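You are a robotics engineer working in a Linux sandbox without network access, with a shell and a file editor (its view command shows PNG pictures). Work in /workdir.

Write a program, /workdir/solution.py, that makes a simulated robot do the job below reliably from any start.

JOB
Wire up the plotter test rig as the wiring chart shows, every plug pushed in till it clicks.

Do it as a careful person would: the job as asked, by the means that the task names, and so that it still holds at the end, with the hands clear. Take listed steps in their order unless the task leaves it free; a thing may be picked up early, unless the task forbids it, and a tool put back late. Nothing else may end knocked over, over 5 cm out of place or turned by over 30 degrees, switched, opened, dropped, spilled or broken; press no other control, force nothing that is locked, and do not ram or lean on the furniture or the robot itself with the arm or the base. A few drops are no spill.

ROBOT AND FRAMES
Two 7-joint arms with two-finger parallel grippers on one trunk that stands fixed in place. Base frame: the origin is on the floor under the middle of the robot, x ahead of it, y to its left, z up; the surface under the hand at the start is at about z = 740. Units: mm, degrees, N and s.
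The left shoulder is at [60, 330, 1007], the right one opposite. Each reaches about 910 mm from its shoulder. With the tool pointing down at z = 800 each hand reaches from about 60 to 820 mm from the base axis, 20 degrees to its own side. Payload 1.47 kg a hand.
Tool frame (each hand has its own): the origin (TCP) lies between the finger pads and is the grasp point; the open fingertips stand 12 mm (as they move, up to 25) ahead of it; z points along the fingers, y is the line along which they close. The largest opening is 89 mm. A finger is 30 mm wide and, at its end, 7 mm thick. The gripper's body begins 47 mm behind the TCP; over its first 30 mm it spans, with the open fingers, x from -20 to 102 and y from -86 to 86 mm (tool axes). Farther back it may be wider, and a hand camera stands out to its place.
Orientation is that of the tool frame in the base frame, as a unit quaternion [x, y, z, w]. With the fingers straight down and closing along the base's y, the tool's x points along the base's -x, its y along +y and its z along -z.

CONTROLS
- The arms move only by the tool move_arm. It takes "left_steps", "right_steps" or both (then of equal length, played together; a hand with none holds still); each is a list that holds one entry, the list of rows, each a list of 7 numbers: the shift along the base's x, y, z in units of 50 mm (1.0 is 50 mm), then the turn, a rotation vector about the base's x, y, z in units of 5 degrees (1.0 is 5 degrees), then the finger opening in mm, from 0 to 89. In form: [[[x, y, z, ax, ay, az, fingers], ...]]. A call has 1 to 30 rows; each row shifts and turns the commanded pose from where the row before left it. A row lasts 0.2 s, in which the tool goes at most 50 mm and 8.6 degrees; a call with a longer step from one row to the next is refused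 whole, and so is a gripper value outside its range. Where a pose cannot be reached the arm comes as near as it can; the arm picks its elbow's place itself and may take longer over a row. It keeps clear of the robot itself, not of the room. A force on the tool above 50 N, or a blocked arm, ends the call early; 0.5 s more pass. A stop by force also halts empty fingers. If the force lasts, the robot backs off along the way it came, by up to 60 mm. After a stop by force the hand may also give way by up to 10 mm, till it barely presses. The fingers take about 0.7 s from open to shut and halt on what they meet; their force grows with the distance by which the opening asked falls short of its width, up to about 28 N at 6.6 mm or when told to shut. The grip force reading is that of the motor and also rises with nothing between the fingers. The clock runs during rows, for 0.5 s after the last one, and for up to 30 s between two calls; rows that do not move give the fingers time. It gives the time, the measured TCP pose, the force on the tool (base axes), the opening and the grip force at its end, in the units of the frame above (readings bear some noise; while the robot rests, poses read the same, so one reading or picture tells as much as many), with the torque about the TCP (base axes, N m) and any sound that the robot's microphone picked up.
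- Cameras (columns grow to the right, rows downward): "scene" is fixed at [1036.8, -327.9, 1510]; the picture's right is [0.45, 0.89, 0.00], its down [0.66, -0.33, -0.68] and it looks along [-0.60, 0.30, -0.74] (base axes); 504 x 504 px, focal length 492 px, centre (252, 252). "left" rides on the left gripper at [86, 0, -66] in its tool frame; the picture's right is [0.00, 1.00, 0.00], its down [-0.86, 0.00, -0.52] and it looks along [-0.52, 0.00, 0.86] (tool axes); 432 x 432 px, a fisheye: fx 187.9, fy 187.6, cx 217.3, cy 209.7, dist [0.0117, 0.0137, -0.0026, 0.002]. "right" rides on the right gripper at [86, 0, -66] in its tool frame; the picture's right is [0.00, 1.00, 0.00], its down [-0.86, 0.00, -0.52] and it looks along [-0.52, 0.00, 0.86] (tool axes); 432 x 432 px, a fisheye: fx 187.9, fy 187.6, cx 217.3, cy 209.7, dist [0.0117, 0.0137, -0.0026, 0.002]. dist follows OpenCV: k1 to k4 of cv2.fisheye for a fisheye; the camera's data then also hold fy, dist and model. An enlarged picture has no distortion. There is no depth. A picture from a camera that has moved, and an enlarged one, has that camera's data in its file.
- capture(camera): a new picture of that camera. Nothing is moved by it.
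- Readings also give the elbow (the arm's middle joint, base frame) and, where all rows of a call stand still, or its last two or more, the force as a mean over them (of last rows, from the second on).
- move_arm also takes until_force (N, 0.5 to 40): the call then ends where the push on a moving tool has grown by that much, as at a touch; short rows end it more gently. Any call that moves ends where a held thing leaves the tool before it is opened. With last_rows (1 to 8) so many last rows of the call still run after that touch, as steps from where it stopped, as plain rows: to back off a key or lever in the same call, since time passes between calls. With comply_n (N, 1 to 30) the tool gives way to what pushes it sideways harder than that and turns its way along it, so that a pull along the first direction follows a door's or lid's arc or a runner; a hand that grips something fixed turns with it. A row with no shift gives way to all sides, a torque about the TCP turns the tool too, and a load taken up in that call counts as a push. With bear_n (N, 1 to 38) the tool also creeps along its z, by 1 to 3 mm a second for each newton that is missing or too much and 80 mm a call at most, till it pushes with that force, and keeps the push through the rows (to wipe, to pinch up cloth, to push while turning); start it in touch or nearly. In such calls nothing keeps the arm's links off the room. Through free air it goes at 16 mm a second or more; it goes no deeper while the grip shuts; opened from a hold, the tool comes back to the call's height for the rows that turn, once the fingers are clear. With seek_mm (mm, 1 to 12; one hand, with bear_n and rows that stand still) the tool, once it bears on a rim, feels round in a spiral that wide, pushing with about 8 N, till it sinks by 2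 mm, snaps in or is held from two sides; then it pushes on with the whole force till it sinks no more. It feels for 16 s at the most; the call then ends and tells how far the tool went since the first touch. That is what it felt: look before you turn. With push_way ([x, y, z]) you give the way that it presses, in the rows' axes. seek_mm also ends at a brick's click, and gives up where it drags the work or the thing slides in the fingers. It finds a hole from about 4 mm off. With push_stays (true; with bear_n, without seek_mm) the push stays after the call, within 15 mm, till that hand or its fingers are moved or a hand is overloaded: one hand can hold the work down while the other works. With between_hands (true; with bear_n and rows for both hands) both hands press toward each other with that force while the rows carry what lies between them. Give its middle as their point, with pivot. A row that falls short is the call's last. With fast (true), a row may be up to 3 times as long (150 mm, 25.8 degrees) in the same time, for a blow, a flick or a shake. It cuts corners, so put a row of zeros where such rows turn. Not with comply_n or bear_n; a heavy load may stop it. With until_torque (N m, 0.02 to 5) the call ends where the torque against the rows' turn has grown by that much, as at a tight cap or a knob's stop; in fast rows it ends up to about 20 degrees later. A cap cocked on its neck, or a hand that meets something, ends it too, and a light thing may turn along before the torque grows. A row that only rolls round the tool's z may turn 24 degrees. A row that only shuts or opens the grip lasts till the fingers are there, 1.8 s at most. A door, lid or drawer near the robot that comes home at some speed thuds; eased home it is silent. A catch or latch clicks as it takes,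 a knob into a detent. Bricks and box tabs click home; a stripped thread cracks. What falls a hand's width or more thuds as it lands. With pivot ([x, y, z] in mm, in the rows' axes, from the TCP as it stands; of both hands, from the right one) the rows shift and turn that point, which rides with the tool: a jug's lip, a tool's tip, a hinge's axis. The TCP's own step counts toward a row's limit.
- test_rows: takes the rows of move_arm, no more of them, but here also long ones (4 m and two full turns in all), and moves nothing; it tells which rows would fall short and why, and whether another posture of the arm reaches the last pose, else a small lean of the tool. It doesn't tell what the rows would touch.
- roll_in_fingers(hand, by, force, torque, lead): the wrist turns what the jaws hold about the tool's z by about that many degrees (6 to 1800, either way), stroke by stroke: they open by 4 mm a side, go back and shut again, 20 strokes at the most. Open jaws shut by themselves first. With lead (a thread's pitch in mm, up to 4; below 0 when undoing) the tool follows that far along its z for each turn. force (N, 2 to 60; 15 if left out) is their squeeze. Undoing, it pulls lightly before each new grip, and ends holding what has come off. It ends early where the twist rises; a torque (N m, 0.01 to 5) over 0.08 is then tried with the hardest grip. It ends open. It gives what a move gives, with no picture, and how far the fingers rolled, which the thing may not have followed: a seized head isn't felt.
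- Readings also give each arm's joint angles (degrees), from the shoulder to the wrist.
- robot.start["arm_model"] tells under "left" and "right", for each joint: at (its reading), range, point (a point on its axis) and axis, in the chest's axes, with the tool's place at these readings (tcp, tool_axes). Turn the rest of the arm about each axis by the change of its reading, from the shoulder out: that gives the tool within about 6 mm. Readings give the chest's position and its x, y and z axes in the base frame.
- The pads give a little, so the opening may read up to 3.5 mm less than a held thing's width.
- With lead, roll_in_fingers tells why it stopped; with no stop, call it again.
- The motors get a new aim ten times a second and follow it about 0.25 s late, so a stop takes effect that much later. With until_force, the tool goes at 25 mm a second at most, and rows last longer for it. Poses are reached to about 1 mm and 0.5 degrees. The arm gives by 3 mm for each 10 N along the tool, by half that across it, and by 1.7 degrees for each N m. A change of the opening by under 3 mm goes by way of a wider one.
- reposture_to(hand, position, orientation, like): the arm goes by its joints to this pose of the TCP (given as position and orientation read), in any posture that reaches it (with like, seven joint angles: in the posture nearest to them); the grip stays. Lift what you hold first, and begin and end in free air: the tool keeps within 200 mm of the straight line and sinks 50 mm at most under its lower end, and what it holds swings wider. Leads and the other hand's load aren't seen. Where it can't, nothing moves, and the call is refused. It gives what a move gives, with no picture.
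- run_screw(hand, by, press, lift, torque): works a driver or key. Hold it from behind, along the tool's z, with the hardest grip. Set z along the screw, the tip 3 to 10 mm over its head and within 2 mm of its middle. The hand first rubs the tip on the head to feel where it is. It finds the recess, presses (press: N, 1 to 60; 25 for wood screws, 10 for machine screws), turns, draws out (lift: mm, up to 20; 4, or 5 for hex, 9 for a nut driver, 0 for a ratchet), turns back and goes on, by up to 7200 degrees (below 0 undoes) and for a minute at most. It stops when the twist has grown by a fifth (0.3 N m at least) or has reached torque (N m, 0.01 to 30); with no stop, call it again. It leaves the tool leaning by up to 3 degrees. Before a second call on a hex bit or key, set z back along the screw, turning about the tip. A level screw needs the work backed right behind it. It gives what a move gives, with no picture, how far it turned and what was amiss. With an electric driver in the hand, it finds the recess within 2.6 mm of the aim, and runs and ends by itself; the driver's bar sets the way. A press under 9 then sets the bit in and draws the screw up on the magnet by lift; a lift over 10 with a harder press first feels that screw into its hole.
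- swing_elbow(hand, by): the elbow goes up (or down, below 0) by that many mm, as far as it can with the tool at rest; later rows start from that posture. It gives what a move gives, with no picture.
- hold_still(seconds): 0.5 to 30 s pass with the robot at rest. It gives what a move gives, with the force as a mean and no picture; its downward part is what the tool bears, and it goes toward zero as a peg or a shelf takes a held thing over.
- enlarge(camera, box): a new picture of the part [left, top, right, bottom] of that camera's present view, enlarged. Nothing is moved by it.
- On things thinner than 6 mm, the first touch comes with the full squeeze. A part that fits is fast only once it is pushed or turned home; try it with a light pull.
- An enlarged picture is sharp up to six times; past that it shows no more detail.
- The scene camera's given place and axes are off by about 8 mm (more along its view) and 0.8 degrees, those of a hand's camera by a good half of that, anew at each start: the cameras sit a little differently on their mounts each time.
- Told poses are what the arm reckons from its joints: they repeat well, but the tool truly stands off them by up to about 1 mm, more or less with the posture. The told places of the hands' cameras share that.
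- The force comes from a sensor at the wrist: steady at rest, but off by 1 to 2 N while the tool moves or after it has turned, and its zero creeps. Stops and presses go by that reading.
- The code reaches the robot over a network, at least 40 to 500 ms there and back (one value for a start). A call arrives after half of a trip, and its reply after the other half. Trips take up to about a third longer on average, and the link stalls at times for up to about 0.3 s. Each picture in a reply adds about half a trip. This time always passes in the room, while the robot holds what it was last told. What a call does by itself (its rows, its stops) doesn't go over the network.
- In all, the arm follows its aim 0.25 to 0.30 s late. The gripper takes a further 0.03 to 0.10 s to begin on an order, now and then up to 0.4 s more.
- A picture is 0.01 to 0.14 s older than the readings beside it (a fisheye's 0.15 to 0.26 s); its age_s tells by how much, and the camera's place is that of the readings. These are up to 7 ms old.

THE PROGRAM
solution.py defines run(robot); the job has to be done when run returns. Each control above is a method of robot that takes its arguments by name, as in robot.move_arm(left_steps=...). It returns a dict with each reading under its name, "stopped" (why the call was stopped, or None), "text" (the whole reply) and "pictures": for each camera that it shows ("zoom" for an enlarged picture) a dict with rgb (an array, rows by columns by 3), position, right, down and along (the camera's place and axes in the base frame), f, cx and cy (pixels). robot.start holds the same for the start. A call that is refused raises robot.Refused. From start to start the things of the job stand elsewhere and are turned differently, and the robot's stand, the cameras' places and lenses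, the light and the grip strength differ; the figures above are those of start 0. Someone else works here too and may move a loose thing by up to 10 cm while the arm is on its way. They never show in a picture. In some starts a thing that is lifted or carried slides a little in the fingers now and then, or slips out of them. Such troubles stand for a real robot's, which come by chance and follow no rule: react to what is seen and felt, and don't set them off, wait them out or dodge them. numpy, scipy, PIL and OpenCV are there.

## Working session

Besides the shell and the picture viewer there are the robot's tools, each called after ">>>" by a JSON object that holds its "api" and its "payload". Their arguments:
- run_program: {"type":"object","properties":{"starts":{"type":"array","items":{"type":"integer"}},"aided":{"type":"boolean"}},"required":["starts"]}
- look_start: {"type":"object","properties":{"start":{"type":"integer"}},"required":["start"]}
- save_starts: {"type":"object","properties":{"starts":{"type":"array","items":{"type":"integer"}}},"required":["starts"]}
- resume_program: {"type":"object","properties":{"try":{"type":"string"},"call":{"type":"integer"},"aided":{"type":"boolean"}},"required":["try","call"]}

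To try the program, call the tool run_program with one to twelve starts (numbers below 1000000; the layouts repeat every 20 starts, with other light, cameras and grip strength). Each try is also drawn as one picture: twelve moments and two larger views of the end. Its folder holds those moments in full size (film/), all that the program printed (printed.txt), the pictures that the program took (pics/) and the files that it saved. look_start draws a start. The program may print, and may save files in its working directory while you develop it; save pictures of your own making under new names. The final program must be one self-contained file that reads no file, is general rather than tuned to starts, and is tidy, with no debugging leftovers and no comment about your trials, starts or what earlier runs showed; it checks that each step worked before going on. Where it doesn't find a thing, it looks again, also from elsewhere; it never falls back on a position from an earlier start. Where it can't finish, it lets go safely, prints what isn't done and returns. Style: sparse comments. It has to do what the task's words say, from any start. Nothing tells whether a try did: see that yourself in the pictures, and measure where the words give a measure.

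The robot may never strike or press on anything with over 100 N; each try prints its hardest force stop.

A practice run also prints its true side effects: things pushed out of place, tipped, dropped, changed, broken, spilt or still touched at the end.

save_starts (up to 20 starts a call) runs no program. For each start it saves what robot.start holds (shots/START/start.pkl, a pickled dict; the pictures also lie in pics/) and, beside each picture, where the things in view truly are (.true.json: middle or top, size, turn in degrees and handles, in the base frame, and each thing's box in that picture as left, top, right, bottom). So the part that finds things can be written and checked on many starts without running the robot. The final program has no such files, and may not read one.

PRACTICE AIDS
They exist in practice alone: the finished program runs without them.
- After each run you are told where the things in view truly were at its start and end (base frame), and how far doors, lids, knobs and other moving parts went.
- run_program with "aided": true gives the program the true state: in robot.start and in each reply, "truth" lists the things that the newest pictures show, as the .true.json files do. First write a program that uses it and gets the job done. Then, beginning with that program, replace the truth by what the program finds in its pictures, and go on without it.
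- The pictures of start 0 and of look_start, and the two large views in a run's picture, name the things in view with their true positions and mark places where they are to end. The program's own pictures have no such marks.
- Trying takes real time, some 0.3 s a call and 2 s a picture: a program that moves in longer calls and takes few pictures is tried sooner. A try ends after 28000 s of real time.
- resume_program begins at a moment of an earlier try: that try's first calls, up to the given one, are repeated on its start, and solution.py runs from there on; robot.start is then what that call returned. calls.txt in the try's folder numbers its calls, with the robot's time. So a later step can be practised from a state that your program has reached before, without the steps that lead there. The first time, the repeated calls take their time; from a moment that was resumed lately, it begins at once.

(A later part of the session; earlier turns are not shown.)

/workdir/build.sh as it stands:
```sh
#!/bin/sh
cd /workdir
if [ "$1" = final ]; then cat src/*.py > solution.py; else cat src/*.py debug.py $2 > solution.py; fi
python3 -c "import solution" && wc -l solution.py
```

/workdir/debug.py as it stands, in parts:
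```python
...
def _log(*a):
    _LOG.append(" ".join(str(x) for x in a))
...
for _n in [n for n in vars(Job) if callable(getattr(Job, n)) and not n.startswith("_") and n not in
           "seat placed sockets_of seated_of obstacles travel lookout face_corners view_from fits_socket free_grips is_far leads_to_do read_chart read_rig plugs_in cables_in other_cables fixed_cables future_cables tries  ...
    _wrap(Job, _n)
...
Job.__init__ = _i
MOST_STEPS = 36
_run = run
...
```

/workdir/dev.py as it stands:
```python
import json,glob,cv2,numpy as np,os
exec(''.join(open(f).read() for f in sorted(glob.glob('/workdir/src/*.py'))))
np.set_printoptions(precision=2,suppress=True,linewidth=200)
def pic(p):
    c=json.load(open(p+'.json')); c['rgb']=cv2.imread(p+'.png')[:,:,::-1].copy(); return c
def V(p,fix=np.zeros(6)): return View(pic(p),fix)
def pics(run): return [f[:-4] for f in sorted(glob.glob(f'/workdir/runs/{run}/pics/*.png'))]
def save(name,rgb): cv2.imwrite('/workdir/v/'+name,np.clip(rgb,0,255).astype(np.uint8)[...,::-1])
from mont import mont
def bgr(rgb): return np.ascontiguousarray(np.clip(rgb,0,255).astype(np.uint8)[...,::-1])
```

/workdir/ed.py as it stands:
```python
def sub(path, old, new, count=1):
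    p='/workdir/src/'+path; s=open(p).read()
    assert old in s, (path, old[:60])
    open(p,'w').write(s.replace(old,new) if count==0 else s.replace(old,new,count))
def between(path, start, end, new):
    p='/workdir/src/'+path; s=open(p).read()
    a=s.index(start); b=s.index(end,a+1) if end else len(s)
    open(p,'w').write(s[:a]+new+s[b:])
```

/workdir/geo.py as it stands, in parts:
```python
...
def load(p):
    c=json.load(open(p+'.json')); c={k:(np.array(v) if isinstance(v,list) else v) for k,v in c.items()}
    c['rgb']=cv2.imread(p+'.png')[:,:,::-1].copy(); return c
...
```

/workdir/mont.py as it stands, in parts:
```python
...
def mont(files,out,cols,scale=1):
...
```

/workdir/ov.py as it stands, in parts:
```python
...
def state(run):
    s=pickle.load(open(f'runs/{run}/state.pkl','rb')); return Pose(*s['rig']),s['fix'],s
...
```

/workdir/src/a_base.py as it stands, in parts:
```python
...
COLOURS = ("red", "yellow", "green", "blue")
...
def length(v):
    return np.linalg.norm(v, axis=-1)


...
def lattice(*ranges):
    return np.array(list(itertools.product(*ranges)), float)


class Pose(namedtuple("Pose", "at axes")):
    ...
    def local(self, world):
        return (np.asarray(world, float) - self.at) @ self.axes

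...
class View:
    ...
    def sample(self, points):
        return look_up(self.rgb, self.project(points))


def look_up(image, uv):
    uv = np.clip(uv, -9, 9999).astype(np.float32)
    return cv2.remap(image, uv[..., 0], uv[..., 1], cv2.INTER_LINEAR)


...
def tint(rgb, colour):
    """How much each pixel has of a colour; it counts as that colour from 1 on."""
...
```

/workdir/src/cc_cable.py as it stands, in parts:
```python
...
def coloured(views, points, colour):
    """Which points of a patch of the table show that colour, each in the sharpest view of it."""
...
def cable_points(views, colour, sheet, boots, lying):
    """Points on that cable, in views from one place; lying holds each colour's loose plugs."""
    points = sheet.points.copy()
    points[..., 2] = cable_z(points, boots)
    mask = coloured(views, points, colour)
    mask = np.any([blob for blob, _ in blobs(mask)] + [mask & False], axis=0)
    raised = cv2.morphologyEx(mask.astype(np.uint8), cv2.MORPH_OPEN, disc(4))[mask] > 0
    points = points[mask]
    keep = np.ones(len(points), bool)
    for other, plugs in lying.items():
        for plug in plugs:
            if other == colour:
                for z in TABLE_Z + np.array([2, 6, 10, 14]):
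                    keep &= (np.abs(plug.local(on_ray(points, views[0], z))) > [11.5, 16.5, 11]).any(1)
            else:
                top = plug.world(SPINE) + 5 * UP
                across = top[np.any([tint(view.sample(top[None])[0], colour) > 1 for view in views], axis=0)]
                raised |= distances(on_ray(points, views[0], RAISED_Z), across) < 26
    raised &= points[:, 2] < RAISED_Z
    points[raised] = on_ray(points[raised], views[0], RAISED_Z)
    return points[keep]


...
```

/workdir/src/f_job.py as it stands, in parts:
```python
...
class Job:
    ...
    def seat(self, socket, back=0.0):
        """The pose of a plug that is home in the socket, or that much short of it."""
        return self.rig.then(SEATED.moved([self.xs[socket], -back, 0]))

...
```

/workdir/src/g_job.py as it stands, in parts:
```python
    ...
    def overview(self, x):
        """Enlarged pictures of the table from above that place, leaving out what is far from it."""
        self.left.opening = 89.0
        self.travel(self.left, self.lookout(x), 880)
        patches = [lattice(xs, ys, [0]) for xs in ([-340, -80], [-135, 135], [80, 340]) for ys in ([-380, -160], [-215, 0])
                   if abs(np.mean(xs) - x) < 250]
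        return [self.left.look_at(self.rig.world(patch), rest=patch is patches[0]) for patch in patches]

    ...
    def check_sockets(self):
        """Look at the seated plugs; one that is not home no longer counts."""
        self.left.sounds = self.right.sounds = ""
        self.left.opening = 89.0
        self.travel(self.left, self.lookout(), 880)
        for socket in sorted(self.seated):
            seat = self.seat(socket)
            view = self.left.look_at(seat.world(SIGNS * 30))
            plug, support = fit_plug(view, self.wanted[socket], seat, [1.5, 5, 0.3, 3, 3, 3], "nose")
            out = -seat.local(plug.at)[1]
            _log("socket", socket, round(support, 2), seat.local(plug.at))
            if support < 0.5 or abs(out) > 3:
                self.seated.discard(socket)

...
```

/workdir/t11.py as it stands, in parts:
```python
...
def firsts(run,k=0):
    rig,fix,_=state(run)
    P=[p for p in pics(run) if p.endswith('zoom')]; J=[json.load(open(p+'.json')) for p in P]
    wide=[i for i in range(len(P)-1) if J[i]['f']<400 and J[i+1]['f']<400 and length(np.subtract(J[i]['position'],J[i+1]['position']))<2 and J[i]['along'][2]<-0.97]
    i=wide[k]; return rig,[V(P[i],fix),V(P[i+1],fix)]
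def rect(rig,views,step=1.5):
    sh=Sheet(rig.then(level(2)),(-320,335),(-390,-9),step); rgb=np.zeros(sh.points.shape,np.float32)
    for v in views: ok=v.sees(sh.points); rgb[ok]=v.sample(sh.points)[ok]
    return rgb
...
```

View /workdir/v/a.png

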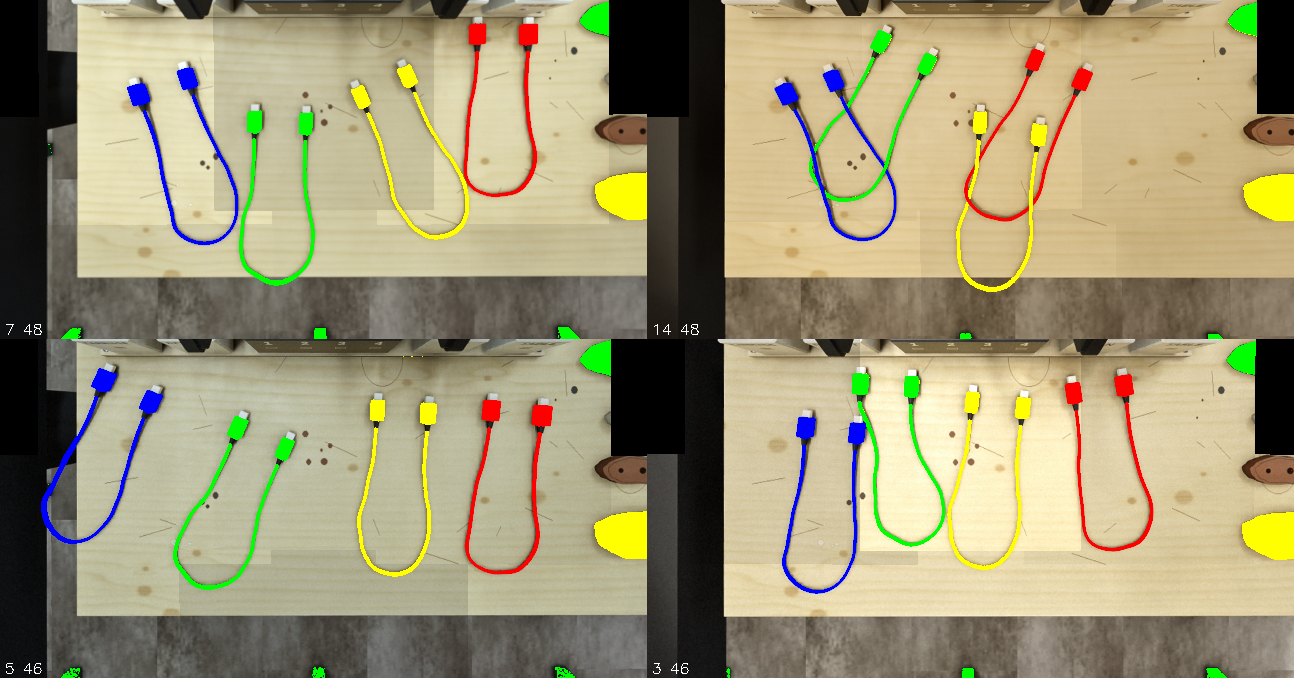

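```bash
cd /workdir && cat > t15.py <<'E'
from t11 import *
run=sys.argv[1]; rig,fix,_=state(run)
P=[p for p in pics(run) if p.endswith('zoom')]; J=[json.load(open(p+'.json')) for p in P]
wide=[i for i in range(len(P)-1) if J[i]['f']<400 and J[i+1]['f']<400 and length(np.subtract(J[i]['position'],J[i+1]['position']))<2 and J[i]['along'][2]<-0.97]
ims=[]
for i in wide:
    im=bgr(rect(rig,[V(P[i+1],fix),V(P[i],fix)],2)); cv2.putText(im,P[i][-8:-5],(4,im.shape[0]-5),0,.5,(255,255,255),1); ims.append(im)
mont(ims,'v/a.png',4,1)
E
python3 t15.py 019_start14
```

```text
(no output)
```

View /workdir/v/a.png

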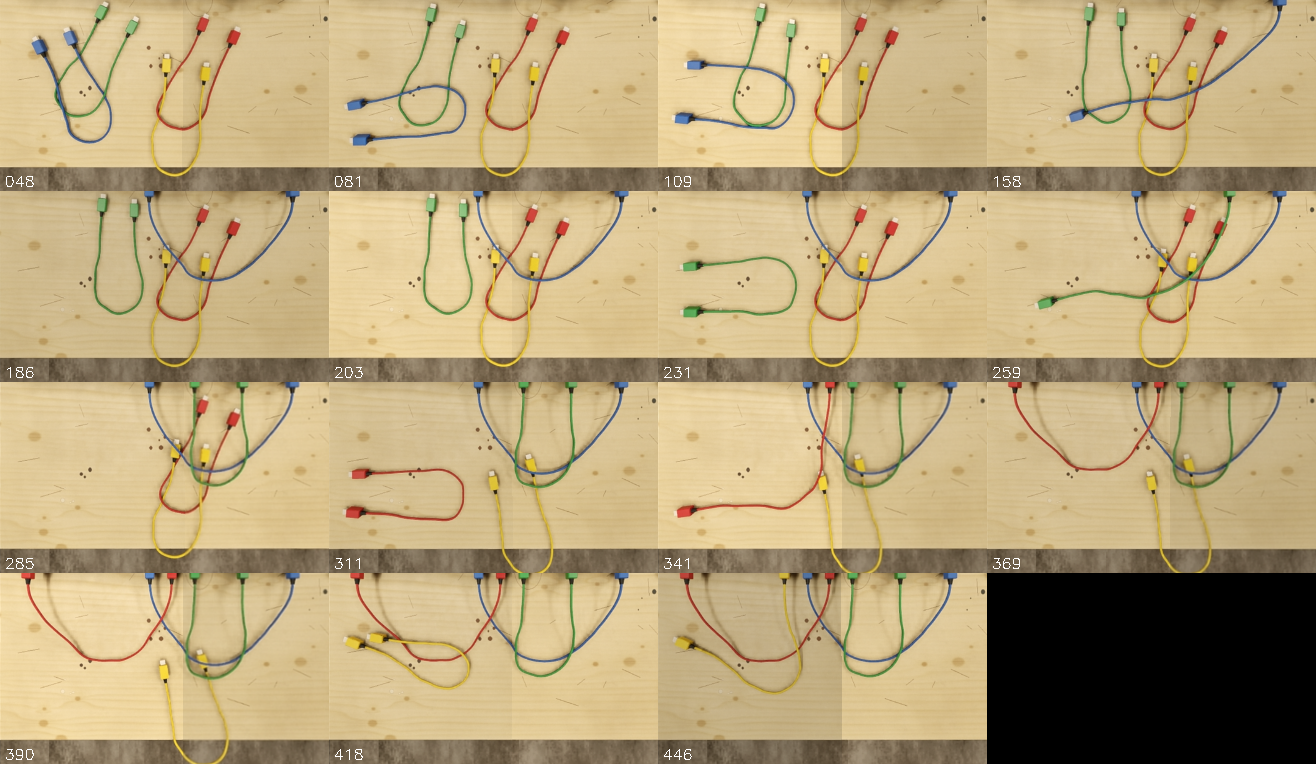

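```bash
cd /workdir && python3 - <<'E'
from ed import *
sub("g_job.py", """            out = -seat.local(plug.at)[1]
            _log("socket", socket, round(support, 2), seat.local(plug.at))
            if support < 0.5 or abs(out) > 3:
""", """            if support < 0.5 or abs(seat.local(plug.at)[1]) > 3:
""")
sub("g_job.py", """        patches = [lattice(xs, ys, [0]) for xs in ([-340, -80], [-135, 135], [80, 340]) for ys in ([-380, -160], [-215, 0])
                   if abs(np.mean(xs) - x) < 250]
""", """        patches = [lattice(xs, ys, [0]) for xs in ([-340, -80], [-135, 135], [80, 340])
                   for ys in ([-380, -160], [-215, 0]) if abs(np.mean(xs) - x) < 250]
""")
E
sed -i 's/^MOST_STEPS = 36/MOST_STEPS = 45/' debug.py; sed -i 's/upright is_right_one"/upright is_right_one overview"/' debug.py; ./build.sh; cp -r src old/src_021
```

```text
1525 solution.py
```

>>> {"api": "run_program", "payload": {"starts": [37,39,22,23,25,26,27,28,29,34,38,32]}}

```text
start 37: the program ran to its end; ended at 67 s after 51 calls; force stops 0; side effects: none; picture: runs/021_start37/film.png
truly, at the start (base frame, mm): yellow lead middle [491.0, -211.0, 743.0]; yellow plug middle [475.0, -82.0, 747.0], turned -8.0 degrees; yellow plug middle [540.0, -91.0, 746.0], turned -8.0 degrees; blue lead middle [369.0, -164.0, 744.0]; blue plug middle [329.0, -27.0, 746.0], turned 4.0 degrees; blue plug middle [388.0, -53.0, 747.0], turned 13.0 degrees; red lead middle [759.0, -130.0, 743.0]; red plug middle [707.0, -11.0, 746.0], turned 9.0 degrees; red plug middle [772.0, -1.0, 746.0], turned 9.0 degrees; green lead middle [468.0, -102.0, 743.0]; green plug middle [469.0, 25.0, 746.0], turned -15.0 degrees; green plug middle [534.0, 11.0, 746.0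], turned -16.0 degrees; wiring chart middle [536.0, 235.0, 873.0], turned 0.0 degrees
truly, at the end (base frame, mm): yellow lead middle [491.0, -211.0, 743.0]; yellow plug middle [475.0, -82.0, 747.0], turned -8.0 degrees; yellow plug middle [540.0, -91.0, 746.0], turned -8.0 degrees; blue lead middle [369.0, -164.0, 744.0]; blue plug middle [329.0, -27.0, 746.0], turned 4.0 degrees; blue plug middle [388.0, -53.0, 747.0], turned 13.0 degrees; red lead middle [759.0, -130.0, 743.0]; red plug middle [707.0, -11.0, 746.0], turned 9.0 degrees; red plug middle [772.0, -1.0, 746.0], turned 9.0 degrees; green lead middle [468.0, -102.0, 743.0]; green plug middle [469.0, 25.0, 746.0], turned -15.0 degrees; green plug middle [534.0, 11.0, 746.0], turned -16.0 degrees
first):
                                ~~~~~~~~~~~~~~^^^^^^^^^^^^^^^^^^^
  File "solution.py", line 1472, in g
    r = f(self, *a, **k)
  File "solution.py", line 1350, in rearrange
    return self.fetch(colour) or (must and self.shift(colour))
           ~~~~~~~~~~^^^^^^^^
  File "solution.py", line 1472, in g
    r = f(self, *a, **k)
  File "solution.py", line 1228, in fetch
    self.hover(colour, grip)
    ~~~~~~~~~~^^^^^^^^^^^^^^
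  File "solution.py", line 1472, in g
    r = f(self, *a, **k)
  File "solution.py", line 1100, in hover
    if coloured([grip.arm.look_at(around)], around, colour).mean() < 0.03:
       ~~~~~~~~^^^^^^^^^^^^^^^^^^^^^^^^^^^^^^^^^^^^^^^^^^^^
  File "solution.py", line 519, in coloured
    mask[seen] = tints > np.clip(wood + 1, 0.2, 1)
    ~~~~^^^^^^
TypeError: NumPy boolean array indexing assignment requires a 0 or 1-dimensional input, input has 2 dimensions

seated [] t 67

start 39: the program ran to its end; ended at 72 s after 51 calls; force stops 0; side effects: none; picture: runs/021_start39/film.png
truly, at the start (base frame, mm): yellow lead middle [689.0, -64.0, 743.0]; yellow plug middle [622.0, 36.0, 746.0], turned 32.0 degrees; yellow plug middle [678.0, 71.0, 746.0], turned 32.0 degrees; blue lead middle [348.0, -90.0, 743.0]; blue plug middle [282.0, 22.0, 746.0], turned 16.0 degrees; blue plug middle [345.0, 40.0, 746.0], turned 16.0 degrees; red lead middle [774.0, -155.0, 743.0]; red plug middle [746.0, -28.0, 746.0], turned -2.0 degrees; red plug middle [812.0, -31.0, 746.0], turned -2.0 degrees; green lead middle [476.0, -133.0, 743.0]; green plug middle [452.0, -5.0, 746.0], turned -4.0 degrees; green plug middle [518.0, -10.0, 746.0], turned -4.0 degrees; wiring chart middle [545.0, 292.0, 873.0], turned 0.0 degrees
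truly, at the end (base frame, mm): yellow lead middle [689.0, -64.0, 743.0]; yellow plug middle [622.0, 36.0, 746.0], turned 32.0 degrees; yellow plug middle [678.0, 71.0, 746.0], turned 32.0 degrees; blue lead middle [348.0, -90.0, 743.0]; blue plug middle [282.0, 22.0, 746.0], turned 16.0 degrees; blue plug middle [345.0, 40.0, 746.0], turned 16.0 degrees; red lead middle [774.0, -155.0, 743.0]; red plug middle [746.0, -28.0, 746.0], turned -2.0 degrees; red plug middle [812.0, -31.0, 746.0], turned -2.0 degrees; green lead middle [476.0, -133.0, 743.0]; green plug middle [452.0, -5.0, 746.0], turned -4.0 degrees; green plug middle [518.0, -10.0, 746.0], turned -4.0 degrees; wiring chart middle [545.0, 292.0, 873.0], turned 0.0 degrees
.py", line 1472, in g
    r = f(self, *a, **k)
  File "solution.py", line 1368, in pick
    if not self.take(colour, first[0], lambda seen: self.plugging_grip(colour, seen, socket)):
           ~~~~~~~~~^^^^^^^^^^^^^^^^^^^^^^^^^^^^^^^^^^^^^^^^^^^^^^^^^^^^^^^^^^^^^^^^^^^^^^^^^
  File "solution.py", line 1472, in g
    r = f(self, *a, **k)
  File "solution.py", line 1121, in take
    self.hover(colour, grip)
    ~~~~~~~~~~^^^^^^^^^^^^^^
  File "solution.py", line 1472, in g
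    r = f(self, *a, **k)
  File "solution.py", line 1100, in hover
    if coloured([grip.arm.look_at(around)], around, colour).mean() < 0.03:
       ~~~~~~~~^^^^^^^^^^^^^^^^^^^^^^^^^^^^^^^^^^^^^^^^^^^^
  File "solution.py", line 519, in coloured
    mask[seen] = tints > np.clip(wood + 1, 0.2, 1)
    ~~~~^^^^^^
TypeError: NumPy boolean array indexing assignment requires a 0 or 1-dimensional input, input has 2 dimensions

seated [] t 71

start 22: the program ran to its end; ended at 59 s after 51 calls; force stops 0; side effects: none; picture: runs/021_start22/film.png
truly, at the start (base frame, mm): yellow lead middle [548.0, -58.0, 743.0]; yellow plug middle [576.0, 69.0, 746.0], turned -26.0 degrees; yellow plug middle [634.0, 38.0, 746.0], turned -26.0 degrees; blue lead middle [357.0, -50.0, 743.0]; blue plug middle [334.0, 77.0, 746.0], turned -4.0 degrees; blue plug middle [399.0, 72.0, 746.0], turned -4.0 degrees; red lead middle [708.0, -98.0, 743.0]; red plug middle [693.0, 31.0, 746.0], turned -8.0 degrees; red plug middle [759.0, 21.0, 746.0], turned -8.0 degrees; green lead middle [507.0, -61.0, 745.0]; green plug middle [458.0, 52.0, 746.0], turned 9.0 degrees; green plug middle [514.0, 72.0, 747.0], turned 9.0 degrees; wiring chart middle [506.0, 297.0, 873.0], turned 0.0 degrees
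truly, at the end (base frame, mm): yellow lead middle [548.0, -58.0, 743.0]; yellow plug middle [576.0, 69.0, 746.0], turned -26.0 degrees; yellow plug middle [634.0, 38.0, 746.0], turned -26.0 degrees; blue lead middle [357.0, -50.0, 743.0]; blue plug middle [334.0, 77.0, 746.0], turned -4.0 degrees; blue plug middle [399.0, 72.0, 746.0], turned -4.0 degrees; red lead middle [708.0, -98.0, 743.0]; red plug middle [693.0, 31.0, 746.0], turned -8.0 degrees; red plug middle [759.0, 21.0, 746.0], turned -8.0 degrees; green lead middle [507.0, -61.0, 745.0]; green plug middle [458.0, 52.0, 746.0], turned 9.0 degrees; green plug middle [514.0, 72.0, 747.0], turned 9.0 degrees; wiring chart middle [506.0, 297.0, 873.0], turned 0.0 degrees
.py", line 1472, in g
    r = f(self, *a, **k)
  File "solution.py", line 1368, in pick
    if not self.take(colour, first[0], lambda seen: self.plugging_grip(colour, seen, socket)):
           ~~~~~~~~~^^^^^^^^^^^^^^^^^^^^^^^^^^^^^^^^^^^^^^^^^^^^^^^^^^^^^^^^^^^^^^^^^^^^^^^^^
  File "solution.py", line 1472, in g
    r = f(self, *a, **k)
  File "solution.py", line 1121, in take
    self.hover(colour, grip)
    ~~~~~~~~~~^^^^^^^^^^^^^^
  File "solution.py", line 1472, in g
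    r = f(self, *a, **k)
  File "solution.py", line 1100, in hover
    if coloured([grip.arm.look_at(around)], around, colour).mean() < 0.03:
       ~~~~~~~~^^^^^^^^^^^^^^^^^^^^^^^^^^^^^^^^^^^^^^^^^^^^
  File "solution.py", line 519, in coloured
    mask[seen] = tints > np.clip(wood + 1, 0.2, 1)
    ~~~~^^^^^^
TypeError: NumPy boolean array indexing assignment requires a 0 or 1-dimensional input, input has 2 dimensions

seated [] t 59

start 23: the program ran to its end; ended at 55 s after 51 calls; force stops 0; side effects: none; picture: runs/021_start23/film.png
truly, at the start (base frame, mm): yellow lead middle [567.0, -76.0, 743.0]; yellow plug middle [547.0, 52.0, 746.0], turned -6.0 degrees; yellow plug middle [613.0, 45.0, 746.0], turned -6.0 degrees; blue lead middle [353.0, -108.0, 743.0]; blue plug middle [334.0, 20.0, 746.0], turned -6.0 degrees; blue plug middle [399.0, 13.0, 746.0], turned -6.0 degrees; red lead middle [730.0, -55.0, 743.0]; red plug middle [679.0, 64.0, 746.0], turned 9.0 degrees; red plug middle [744.0, 74.0, 746.0], turned 9.0 degrees; green lead middle [456.0, -48.0, 743.0]; green plug middle [404.0, 76.0, 746.0], turned -3.0 degrees; green plug middle [470.0, 72.0, 746.0], turned -3.0 degrees; wiring chart middle [527.0, 291.0, 873.0], turned -1.0 degrees; contour slice middle [987.0, -119.0, 745.0], turned 0.0 degrees
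truly, at the end (base frame, mm): yellow lead middle [567.0, -76.0, 743.0]; yellow plug middle [547.0, 52.0, 746.0], turned -6.0 degrees; yellow plug middle [613.0, 45.0, 746.0], turned -6.0 degrees; blue lead middle [353.0, -108.0, 743.0]; blue plug middle [334.0, 20.0, 746.0], turned -6.0 degrees; blue plug middle [399.0, 13.0, 746.0], turned -6.0 degrees; red lead middle [730.0, -55.0, 743.0]; red plug middle [679.0, 64.0, 746.0], turned 9.0 degrees; red plug middle [744.0, 74.0, 746.0], turned 9.0 degrees; green lead middle [456.0, -48.0, 743.0]; green plug middle [404.0, 76.0, 746.0], turned -3.0 degrees; green plug middle [470.0, 72.0, 746.0], turned -3.0 degrees
first):
                                ~~~~~~~~~~~~~~^^^^^^^^^^^^^^^^^^^
  File "solution.py", line 1472, in g
    r = f(self, *a, **k)
  File "solution.py", line 1350, in rearrange
    return self.fetch(colour) or (must and self.shift(colour))
           ~~~~~~~~~~^^^^^^^^
  File "solution.py", line 1472, in g
    r = f(self, *a, **k)
  File "solution.py", line 1228, in fetch
    self.hover(colour, grip)
    ~~~~~~~~~~^^^^^^^^^^^^^^
  File "solution.py", line 1472, in g
    r = f(self, *a, **k)
  File "solution.py", line 1100, in hover
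    if coloured([grip.arm.look_at(around)], around, colour).mean() < 0.03:
       ~~~~~~~~^^^^^^^^^^^^^^^^^^^^^^^^^^^^^^^^^^^^^^^^^^^^
  File "solution.py", line 519, in coloured
    mask[seen] = tints > np.clip(wood + 1, 0.2, 1)
    ~~~~^^^^^^
TypeError: NumPy boolean array indexing assignment requires a 0 or 1-dimensional input, input has 2 dimensions

seated [] t 55

start 25: the program ran to its end; ended at 52 s after 51 calls; force stops 0; side effects: none; picture: runs/021_start25/film.png
truly, at the start (base frame, mm): yellow lead middle [690.0, -86.0, 743.0]; yellow plug middle [665.0, 41.0, 746.0], turned -4.0 degrees; yellow plug middle [730.0, 37.0, 746.0], turned -4.0 degrees; blue lead middle [291.0, -48.0, 742.0]; blue plug middle [314.0, 80.0, 746.0], turned -25.0 degrees; blue plug middle [374.0, 52.0, 746.0], turned -25.0 degrees; red lead middle [832.0, -87.0, 743.0]; red plug middle [812.0, 41.0, 746.0], turned -6.0 degrees; red plug middle [877.0, 35.0, 746.0], turned -6.0 degrees; green lead middle [465.0, -109.0, 743.0]; green plug middle [485.0, 19.0, 746.0], turned -24.0 degrees; green plug middle [546.0, -7.0, 746.0], turned -24.0 degrees; wiring chart middle [636.0, 289.0, 873.0], turned 1.0 degrees
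truly, at the end (base frame, mm): yellow lead middle [690.0, -86.0, 743.0]; yellow plug middle [665.0, 41.0, 746.0], turned -4.0 degrees; yellow plug middle [730.0, 37.0, 746.0], turned -4.0 degrees; blue lead middle [291.0, -48.0, 742.0]; blue plug middle [314.0, 80.0, 746.0], turned -25.0 degrees; blue plug middle [374.0, 52.0, 746.0], turned -25.0 degrees; red lead middle [832.0, -87.0, 743.0]; red plug middle [812.0, 41.0, 746.0], turned -6.0 degrees; red plug middle [877.0, 35.0, 746.0], turned -6.0 degrees; green lead middle [465.0, -109.0, 743.0]; green plug middle [485.0, 19.0, 746.0], turned -24.0 degrees; green plug middle [546.0, -7.0, 746.0], turned -24.0 degrees; wiring chart middle [636.0, 289.0, 873.0], turned 1.0 degrees
.py", line 1472, in g
    r = f(self, *a, **k)
  File "solution.py", line 1368, in pick
    if not self.take(colour, first[0], lambda seen: self.plugging_grip(colour, seen, socket)):
           ~~~~~~~~~^^^^^^^^^^^^^^^^^^^^^^^^^^^^^^^^^^^^^^^^^^^^^^^^^^^^^^^^^^^^^^^^^^^^^^^^^
  File "solution.py", line 1472, in g
    r = f(self, *a, **k)
  File "solution.py", line 1121, in take
    self.hover(colour, grip)
    ~~~~~~~~~~^^^^^^^^^^^^^^
  File "solution.py", line 1472, in g
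    r = f(self, *a, **k)
  File "solution.py", line 1100, in hover
    if coloured([grip.arm.look_at(around)], around, colour).mean() < 0.03:
       ~~~~~~~~^^^^^^^^^^^^^^^^^^^^^^^^^^^^^^^^^^^^^^^^^^^^
  File "solution.py", line 519, in coloured
    mask[seen] = tints > np.clip(wood + 1, 0.2, 1)
    ~~~~^^^^^^
TypeError: NumPy boolean array indexing assignment requires a 0 or 1-dimensional input, input has 2 dimensions

seated [] t 52

start 26: the program ran to its end; ended at 66 s after 55 calls; force stops 0; side effects: none; picture: runs/021_start26/film.png
truly, at the start (base frame, mm): yellow lead middle [609.0, -113.0, 743.0]; yellow plug middle [605.0, 17.0, 746.0], turned -5.0 degrees; yellow plug middle [661.0, 2.0, 746.0], turned -9.0 degrees; blue lead middle [332.0, -105.0, 744.0]; blue plug middle [351.0, 25.0, 746.0], turned -19.0 degrees; blue plug middle [409.0, -5.0, 746.0], turned -22.0 degrees; red lead middle [723.0, -138.0, 743.0]; red plug middle [757.0, -15.0, 746.0], turned -25.0 degrees; red plug middle [814.0, -44.0, 746.0], turned -34.0 degrees; green lead middle [432.0, -98.0, 744.0]; green plug middle [459.0, 19.0, 746.0], turned -31.0 degrees; green plug middle [523.0, 6.0, 746.0], turned -26.0 degrees; wiring chart middle [559.0, 288.0, 873.0], turned 1.0 degrees
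truly, at the end (base frame, mm): yellow lead middle [609.0, -113.0, 743.0]; yellow plug middle [605.0, 17.0, 746.0], turned -5.0 degrees; yellow plug middle [661.0, 2.0, 746.0], turned -9.0 degrees; blue lead middle [332.0, -105.0, 744.0]; blue plug middle [351.0, 25.0, 746.0], turned -19.0 degrees; blue plug middle [409.0, -5.0, 746.0], turned -22.0 degrees; red lead middle [723.0, -138.0, 743.0]; red plug middle [757.0, -15.0, 746.0], turned -25.0 degrees; red plug middle [814.0, -44.0, 746.0], turned -34.0 degrees; green lead middle [432.0, -98.0, 744.0]; green plug middle [459.0, 19.0, 746.0], turned -31.0 degrees; green plug middle [523.0, 6.0, 746.0], turned -26.0 degrees; wiring chart middle [559.0, 288.0, 873.0], turned 1.0 degrees
first):
                                ~~~~~~~~~~~~~~^^^^^^^^^^^^^^^^^^^
  File "solution.py", line 1472, in g
    r = f(self, *a, **k)
  File "solution.py", line 1350, in rearrange
    return self.fetch(colour) or (must and self.shift(colour))
           ~~~~~~~~~~^^^^^^^^
  File "solution.py", line 1472, in g
    r = f(self, *a, **k)
  File "solution.py", line 1228, in fetch
    self.hover(colour, grip)
    ~~~~~~~~~~^^^^^^^^^^^^^^
  File "solution.py", line 1472, in g
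    r = f(self, *a, **k)
  File "solution.py", line 1100, in hover
    if coloured([grip.arm.look_at(around)], around, colour).mean() < 0.03:
       ~~~~~~~~^^^^^^^^^^^^^^^^^^^^^^^^^^^^^^^^^^^^^^^^^^^^
  File "solution.py", line 519, in coloured
    mask[seen] = tints > np.clip(wood + 1, 0.2, 1)
    ~~~~^^^^^^
TypeError: NumPy boolean array indexing assignment requires a 0 or 1-dimensional input, input has 2 dimensions

seated [] t 61

start 27: the program ran to its end; ended at 67 s after 54 calls; force stops 0; side effects: none; picture: runs/021_start27/film.png
truly, at the start (base frame, mm): yellow lead middle [724.0, -92.0, 743.0]; yellow plug middle [643.0, 9.0, 746.0], turned 24.0 degrees; yellow plug middle [704.0, 36.0, 746.0], turned 24.0 degrees; blue lead middle [427.0, -97.0, 743.0]; blue plug middle [357.0, 12.0, 746.0], turned 18.0 degrees; blue plug middle [420.0, 32.0, 746.0], turned 18.0 degrees; red lead middle [826.0, -36.0, 743.0]; red plug middle [794.0, 89.0, 746.0], turned -1.0 degrees; red plug middle [860.0, 89.0, 746.0], turned -1.0 degrees; green lead middle [535.0, -149.0, 743.0]; green plug middle [507.0, -23.0, 746.0], turned -2.0 degrees; green plug middle [573.0, -25.0, 746.0], turned -2.0 degrees; wiring chart middle [611.0, 296.0, 873.0], turned 0.0 degrees
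truly, at the end (base frame, mm): yellow lead middle [724.0, -92.0, 743.0]; yellow plug middle [643.0, 9.0, 746.0], turned 24.0 degrees; yellow plug middle [704.0, 36.0, 746.0], turned 24.0 degrees; blue lead middle [427.0, -97.0, 743.0]; blue plug middle [357.0, 12.0, 746.0], turned 18.0 degrees; blue plug middle [420.0, 32.0, 746.0], turned 18.0 degrees; red lead middle [826.0, -36.0, 743.0]; red plug middle [794.0, 89.0, 746.0], turned -1.0 degrees; red plug middle [860.0, 89.0, 746.0], turned -1.0 degrees; green lead middle [535.0, -149.0, 743.0]; green plug middle [507.0, -23.0, 746.0], turned -2.0 degrees; green plug middle [573.0, -25.0, 746.0], turned -2.0 degrees; wiring chart middle [611.0, 296.0, 873.0], turned 0.0 degrees
.py", line 1472, in g
    r = f(self, *a, **k)
  File "solution.py", line 1368, in pick
    if not self.take(colour, first[0], lambda seen: self.plugging_grip(colour, seen, socket)):
           ~~~~~~~~~^^^^^^^^^^^^^^^^^^^^^^^^^^^^^^^^^^^^^^^^^^^^^^^^^^^^^^^^^^^^^^^^^^^^^^^^^
  File "solution.py", line 1472, in g
    r = f(self, *a, **k)
  File "solution.py", line 1121, in take
    self.hover(colour, grip)
    ~~~~~~~~~~^^^^^^^^^^^^^^
  File "solution.py", line 1472, in g
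    r = f(self, *a, **k)
  File "solution.py", line 1100, in hover
    if coloured([grip.arm.look_at(around)], around, colour).mean() < 0.03:
       ~~~~~~~~^^^^^^^^^^^^^^^^^^^^^^^^^^^^^^^^^^^^^^^^^^^^
  File "solution.py", line 519, in coloured
    mask[seen] = tints > np.clip(wood + 1, 0.2, 1)
    ~~~~^^^^^^
TypeError: NumPy boolean array indexing assignment requires a 0 or 1-dimensional input, input has 2 dimensions

seated [] t 67

start 28: the program ran to its end; ended at 64 s after 51 calls; force stops 0; side effects: none; picture: runs/021_start28/film.png
truly, at the start (base frame, mm): yellow lead middle [684.0, -98.0, 743.0]; yellow plug middle [656.0, 28.0, 746.0], turned -2.0 degrees; yellow plug middle [722.0, 26.0, 746.0], turned -2.0 degrees; blue lead middle [490.0, -223.0, 739.0]; blue plug middle [453.0, -100.0, 746.0], turned 2.0 degrees; blue plug middle [519.0, -97.0, 746.0], turned 2.0 degrees; red lead middle [771.0, -46.0, 743.0]; red plug middle [753.0, 88.0, 746.0], turned -20.0 degrees; red plug middle [815.0, 65.0, 746.0], turned -20.0 degrees; green lead middle [496.0, -37.0, 746.0]; green plug middle [500.0, 81.0, 746.0], turned -20.0 degrees; green plug middle [562.0, 58.0, 746.0], turned -20.0 degrees; wiring chart middle [613.0, 291.0, 873.0], turned 0.0 degrees
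truly, at the end (base frame, mm): yellow lead middle [684.0, -98.0, 743.0]; yellow plug middle [656.0, 28.0, 746.0], turned -2.0 degrees; yellow plug middle [722.0, 26.0, 746.0], turned -2.0 degrees; blue lead middle [490.0, -223.0, 739.0]; blue plug middle [453.0, -100.0, 746.0], turned 2.0 degrees; blue plug middle [519.0, -97.0, 746.0], turned 2.0 degrees; red lead middle [771.0, -46.0, 743.0]; red plug middle [753.0, 88.0, 746.0], turned -20.0 degrees; red plug middle [815.0, 65.0, 746.0], turned -20.0 degrees; green lead middle [496.0, -37.0, 746.0]; green plug middle [500.0, 81.0, 746.0], turned -20.0 degrees; green plug middle [562.0, 58.0, 746.0], turned -20.0 degrees
first):
                                ~~~~~~~~~~~~~~^^^^^^^^^^^^^^^^^^^
  File "solution.py", line 1472, in g
    r = f(self, *a, **k)
  File "solution.py", line 1350, in rearrange
    return self.fetch(colour) or (must and self.shift(colour))
           ~~~~~~~~~~^^^^^^^^
  File "solution.py", line 1472, in g
    r = f(self, *a, **k)
  File "solution.py", line 1228, in fetch
    self.hover(colour, grip)
    ~~~~~~~~~~^^^^^^^^^^^^^^
  File "solution.py", line 1472, in g
    r = f(self, *a, **k)
  File "solution.py", line 1100, in hover
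    if coloured([grip.arm.look_at(around)], around, colour).mean() < 0.03:
       ~~~~~~~~^^^^^^^^^^^^^^^^^^^^^^^^^^^^^^^^^^^^^^^^^^^^
  File "solution.py", line 519, in coloured
    mask[seen] = tints > np.clip(wood + 1, 0.2, 1)
    ~~~~^^^^^^
TypeError: NumPy boolean array indexing assignment requires a 0 or 1-dimensional input, input has 2 dimensions

seated [] t 64

start 29: the program ran to its end; ended at 56 s after 51 calls; force stops 0; side effects: none; picture: runs/021_start29/film.png
truly, at the start (base frame, mm): yellow lead middle [752.0, 11.0, 744.0]; yellow plug middle [654.0, 95.0, 746.0], turned 35.0 degrees; yellow plug middle [708.0, 133.0, 746.0], turned 35.0 degrees; blue lead middle [407.0, -89.0, 742.0]; blue plug middle [376.0, 37.0, 746.0], turned -1.0 degrees; blue plug middle [442.0, 36.0, 746.0], turned -1.0 degrees; red lead middle [773.0, -35.0, 744.0]; red plug middle [799.0, 93.0, 747.0], turned -26.0 degrees; red plug middle [858.0, 62.0, 746.0], turned -27.0 degrees; green lead middle [532.0, -19.0, 743.0]; green plug middle [539.0, 110.0, 746.0], turned -18.0 degrees; green plug middle [602.0, 90.0, 746.0], turned -18.0 degrees; wiring chart middle [593.0, 393.0, 873.0], turned 1.0 degrees
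truly, at the end (base frame, mm): yellow lead middle [752.0, 11.0, 744.0]; yellow plug middle [654.0, 95.0, 746.0], turned 35.0 degrees; yellow plug middle [708.0, 133.0, 746.0], turned 35.0 degrees; blue lead middle [407.0, -89.0, 742.0]; blue plug middle [376.0, 37.0, 746.0], turned -1.0 degrees; blue plug middle [442.0, 36.0, 746.0], turned -1.0 degrees; red lead middle [773.0, -35.0, 744.0]; red plug middle [799.0, 93.0, 747.0], turned -26.0 degrees; red plug middle [858.0, 62.0, 746.0], turned -27.0 degrees; green lead middle [532.0, -19.0, 743.0]; green plug middle [539.0, 110.0, 746.0], turned -18.0 degrees; green plug middle [602.0, 90.0, 746.0], turned -18.0 degrees; wiring chart middle [593.0, 393.0, 873.0], turned 1.0 degrees
.py", line 1472, in g
    r = f(self, *a, **k)
  File "solution.py", line 1368, in pick
    if not self.take(colour, first[0], lambda seen: self.plugging_grip(colour, seen, socket)):
           ~~~~~~~~~^^^^^^^^^^^^^^^^^^^^^^^^^^^^^^^^^^^^^^^^^^^^^^^^^^^^^^^^^^^^^^^^^^^^^^^^^
  File "solution.py", line 1472, in g
    r = f(self, *a, **k)
  File "solution.py", line 1121, in take
    self.hover(colour, grip)
    ~~~~~~~~~~^^^^^^^^^^^^^^
  File "solution.py", line 1472, in g
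    r = f(self, *a, **k)
  File "solution.py", line 1100, in hover
    if coloured([grip.arm.look_at(around)], around, colour).mean() < 0.03:
       ~~~~~~~~^^^^^^^^^^^^^^^^^^^^^^^^^^^^^^^^^^^^^^^^^^^^
  File "solution.py", line 519, in coloured
    mask[seen] = tints > np.clip(wood + 1, 0.2, 1)
    ~~~~^^^^^^
TypeError: NumPy boolean array indexing assignment requires a 0 or 1-dimensional input, input has 2 dimensions

seated [] t 56

start 34: the program ran to its end; ended at 52 s after 51 calls; force stops 0; side effects: none; picture: runs/021_start34/film.png
truly, at the start (base frame, mm): yellow lead middle [578.0, -155.0, 744.0]; yellow plug middle [557.0, -23.0, 747.0], turned -4.0 degrees; yellow plug middle [632.0, -39.0, 747.0], turned -8.0 degrees; blue lead middle [389.0, -93.0, 744.0]; blue plug middle [308.0, 13.0, 747.0], turned 27.0 degrees; blue plug middle [369.0, 30.0, 747.0], turned 24.0 degrees; red lead middle [605.0, -70.0, 743.0]; red plug middle [627.0, 57.0, 746.0], turned -22.0 degrees; red plug middle [688.0, 31.0, 746.0], turned -23.0 degrees; green lead middle [402.0, -46.0, 744.0]; green plug middle [429.0, 80.0, 746.0], turned -26.0 degrees; green plug middle [489.0, 51.0, 746.0], turned -27.0 degrees; wiring chart middle [546.0, 291.0, 873.0], turned 0.0 degrees
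truly, at the end (base frame, mm): yellow lead middle [578.0, -155.0, 744.0]; yellow plug middle [557.0, -23.0, 747.0], turned -4.0 degrees; yellow plug middle [632.0, -39.0, 747.0], turned -8.0 degrees; blue lead middle [389.0, -93.0, 744.0]; blue plug middle [308.0, 13.0, 747.0], turned 27.0 degrees; blue plug middle [369.0, 30.0, 747.0], turned 24.0 degrees; red lead middle [605.0, -70.0, 743.0]; red plug middle [627.0, 57.0, 746.0], turned -22.0 degrees; red plug middle [688.0, 31.0, 746.0], turned -23.0 degrees; green lead middle [402.0, -46.0, 744.0]; green plug middle [429.0, 80.0, 746.0], turned -26.0 degrees; green plug middle [489.0, 51.0, 746.0], turned -27.0 degrees
first):
                                ~~~~~~~~~~~~~~^^^^^^^^^^^^^^^^^^^
  File "solution.py", line 1472, in g
    r = f(self, *a, **k)
  File "solution.py", line 1350, in rearrange
    return self.fetch(colour) or (must and self.shift(colour))
           ~~~~~~~~~~^^^^^^^^
  File "solution.py", line 1472, in g
    r = f(self, *a, **k)
  File "solution.py", line 1228, in fetch
    self.hover(colour, grip)
    ~~~~~~~~~~^^^^^^^^^^^^^^
  File "solution.py", line 1472, in g
    r = f(self, *a, **k)
  File "solution.py", line 1100, in hover
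    if coloured([grip.arm.look_at(around)], around, colour).mean() < 0.03:
       ~~~~~~~~^^^^^^^^^^^^^^^^^^^^^^^^^^^^^^^^^^^^^^^^^^^^
  File "solution.py", line 519, in coloured
    mask[seen] = tints > np.clip(wood + 1, 0.2, 1)
    ~~~~^^^^^^
TypeError: NumPy boolean array indexing assignment requires a 0 or 1-dimensional input, input has 2 dimensions

seated [] t 51

start 38: the program ran to its end; ended at 57 s after 51 calls; force stops 0; side effects: none; picture: runs/021_start38/film.png
truly, at the start (base frame, mm): yellow lead middle [733.0, -60.0, 743.0]; yellow plug middle [648.0, 38.0, 746.0], turned 25.0 degrees; yellow plug middle [707.0, 66.0, 746.0], turned 26.0 degrees; blue lead middle [466.0, -127.0, 744.0]; blue plug middle [377.0, -33.0, 746.0], turned 30.0 degrees; blue plug middle [435.0, -1.0, 746.0], turned 28.0 degrees; red lead middle [734.0, -139.0, 745.0]; red plug middle [777.0, -16.0, 747.0], turned -36.0 degrees; red plug middle [832.0, -55.0, 747.0], turned -34.0 degrees; green lead middle [560.0, -131.0, 743.0]; green plug middle [528.0, -8.0, 746.0], turned 0.0 degrees; green plug middle [594.0, -3.0, 746.0], turned -1.0 degrees; wiring chart middle [585.0, 286.0, 873.0], turned 0.0 degrees
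truly, at the end (base frame, mm): yellow lead middle [733.0, -60.0, 743.0]; yellow plug middle [648.0, 38.0, 746.0], turned 25.0 degrees; yellow plug middle [707.0, 66.0, 746.0], turned 26.0 degrees; blue lead middle [466.0, -127.0, 744.0]; blue plug middle [377.0, -33.0, 746.0], turned 30.0 degrees; blue plug middle [435.0, -1.0, 746.0], turned 28.0 degrees; red lead middle [734.0, -139.0, 745.0]; red plug middle [777.0, -16.0, 747.0], turned -36.0 degrees; red plug middle [832.0, -55.0, 747.0], turned -34.0 degrees; green lead middle [560.0, -131.0, 743.0]; green plug middle [528.0, -8.0, 746.0], turned 0.0 degrees; green plug middle [594.0, -3.0, 746.0], turned -1.0 degrees
first):
                                ~~~~~~~~~~~~~~^^^^^^^^^^^^^^^^^^^
  File "solution.py", line 1472, in g
    r = f(self, *a, **k)
  File "solution.py", line 1350, in rearrange
    return self.fetch(colour) or (must and self.shift(colour))
           ~~~~~~~~~~^^^^^^^^
  File "solution.py", line 1472, in g
    r = f(self, *a, **k)
  File "solution.py", line 1228, in fetch
    self.hover(colour, grip)
    ~~~~~~~~~~^^^^^^^^^^^^^^
  File "solution.py", line 1472, in g
    r = f(self, *a, **k)
  File "solution.py", line 1100, in hover
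    if coloured([grip.arm.look_at(around)], around, colour).mean() < 0.03:
       ~~~~~~~~^^^^^^^^^^^^^^^^^^^^^^^^^^^^^^^^^^^^^^^^^^^^
  File "solution.py", line 519, in coloured
    mask[seen] = tints > np.clip(wood + 1, 0.2, 1)
    ~~~~^^^^^^
TypeError: NumPy boolean array indexing assignment requires a 0 or 1-dimensional input, input has 2 dimensions

seated [] t 57

start 32: the program ran to its end; ended at 74 s after 51 calls; force stops 0; side effects: none; picture: runs/021_start32/film.png
truly, at the start (base frame, mm): yellow lead middle [730.0, -47.0, 743.0]; yellow plug middle [672.0, 56.0, 746.0], turned 30.0 degrees; yellow plug middle [729.0, 89.0, 746.0], turned 30.0 degrees; blue lead middle [386.0, -67.0, 743.0]; blue plug middle [380.0, 62.0, 746.0], turned -12.0 degrees; blue plug middle [445.0, 49.0, 746.0], turned -12.0 degrees; red lead middle [809.0, -136.0, 743.0]; red plug middle [784.0, -9.0, 746.0], turned -3.0 degrees; red plug middle [850.0, -13.0, 746.0], turned -3.0 degrees; green lead middle [538.0, -125.0, 743.0]; green plug middle [510.0, 1.0, 746.0], turned -2.0 degrees; green plug middle [576.0, -1.0, 746.0], turned -2.0 degrees; wiring chart middle [566.0, 287.0, 873.0], turned 0.0 degrees
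truly, at the end (base frame, mm): yellow lead middle [730.0, -47.0, 743.0]; yellow plug middle [672.0, 56.0, 746.0], turned 30.0 degrees; yellow plug middle [729.0, 89.0, 746.0], turned 30.0 degrees; blue lead middle [386.0, -67.0, 743.0]; blue plug middle [380.0, 62.0, 746.0], turned -12.0 degrees; blue plug middle [445.0, 49.0, 746.0], turned -12.0 degrees; red lead middle [809.0, -136.0, 743.0]; red plug middle [784.0, -9.0, 746.0], turned -3.0 degrees; red plug middle [850.0, -13.0, 746.0], turned -3.0 degrees; green lead middle [538.0, -125.0, 743.0]; green plug middle [510.0, 1.0, 746.0], turned -2.0 degrees; green plug middle [576.0, -1.0, 746.0], turned -2.0 degrees; wiring chart middle [566.0, 287.0, 873.0], turned 0.0 degrees
.py", line 1472, in g
    r = f(self, *a, **k)
  File "solution.py", line 1368, in pick
    if not self.take(colour, first[0], lambda seen: self.plugging_grip(colour, seen, socket)):
           ~~~~~~~~~^^^^^^^^^^^^^^^^^^^^^^^^^^^^^^^^^^^^^^^^^^^^^^^^^^^^^^^^^^^^^^^^^^^^^^^^^
  File "solution.py", line 1472, in g
    r = f(self, *a, **k)
  File "solution.py", line 1121, in take
    self.hover(colour, grip)
    ~~~~~~~~~~^^^^^^^^^^^^^^
  File "solution.py", line 1472, in g
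    r = f(self, *a, **k)
  File "solution.py", line 1100, in hover
    if coloured([grip.arm.look_at(around)], around, colour).mean() < 0.03:
       ~~~~~~~~^^^^^^^^^^^^^^^^^^^^^^^^^^^^^^^^^^^^^^^^^^^^
  File "solution.py", line 519, in coloured
    mask[seen] = tints > np.clip(wood + 1, 0.2, 1)
    ~~~~^^^^^^
TypeError: NumPy boolean array indexing assignment requires a 0 or 1-dimensional input, input has 2 dimensions

seated [] t 73
```

```bash
cd /workdir && python3 - <<'E'
from ed import *
sub("a_base.py", """    uv = np.clip(uv, -9, 9999).astype(np.float32)
    return cv2.remap(image, uv[..., 0], uv[..., 1], cv2.INTER_LINEAR)
""", """    uv = np.clip(uv, -9, 9999).astype(np.float32)
    return cv2.remap(image, uv[..., 0], uv[..., 1], cv2.INTER_LINEAR).reshape(uv.shape[:-1] + image.shape[2:])
""")
sub("cc_cable.py", "tint(view.sample(top[None])[0], colour)", "tint(view.sample(top), colour)")
E
grep -n "look_up\|\.sample(" src/*.py | cut -c1-170
python3 - <<'E'
from dev import *
from ov import state
import re
for run in ('021_start37','021_start39','021_start25'):
    rig,fix,_=state(run); v=V(pics(run)[-1],fix)
    l=[x for x in open(f'runs/{run}/log.txt') if '>hover' in x][-1]
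    at=np.array(re.search(r'G\(\w+ \[([^]]*)\]',l)[1].split(),float); at[2]=743
    around=at+lattice(range(-20,21),range(-20,21),[0])
    print([round(coloured([v],around,c).mean(),2) for c in COLOURS], v.sample(around).shape, v.sample(around[None]).shape)
E
./build.sh
```

```text
src/a_base.py:110:        return look_up(self.rgb, self.project(points))
src/a_base.py:113:def look_up(image, uv):
src/b_rig.py:15:    rgb = view.sample(sheet.points)
src/b_rig.py:46:    grey = np.log(view.sample(sheet.points).mean(-1) + 25)
src/b_rig.py:86:    grey = view.sample(sheet.points).mean(-1)
src/b_rig.py:118:    grey = view.sample(sheet.points).mean(-1)
src/b_rig.py:138:    rgb = view.sample(sheet.points)
src/b_rig.py:150:                rows[colour] = [view.sample(end.points).mean(-1) for end in ends]
src/c_plug.py:40:    rgb = {name: view.sample(guess.world(np.einsum("nij,mj->nmi", turns, spots) + steps[:, None, :3]))
src/c_plug.py:63:    mask = (tint(view.sample(sheet.points), colour) > 1).astype(np.float32)
src/c_plug.py:122:    rgb = sum(look_up(view.rgb, lines + k * aside) for k in (-1, 0, 1)) / 3
src/cc_cable.py:27:        tints = tint(view.sample(points), colour)[seen]
src/cc_cable.py:49:                across = top[np.any([tint(view.sample(top), colour) > 1 for view in views], axis=0)]
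[np.float64(0.0), np.float64(0.0), np.float64(0.0), np.float64(0.1)] (1681, 3) (1, 1681, 3)
[np.float64(0.0), np.float64(0.0), np.float64(0.0), np.float64(0.25)] (1681, 3) (1, 1681, 3)
[np.float64(0.0), np.float64(0.0), np.float64(0.0), np.float64(0.27)] (1681, 3) (1, 1681, 3)
1525 solution.py
```

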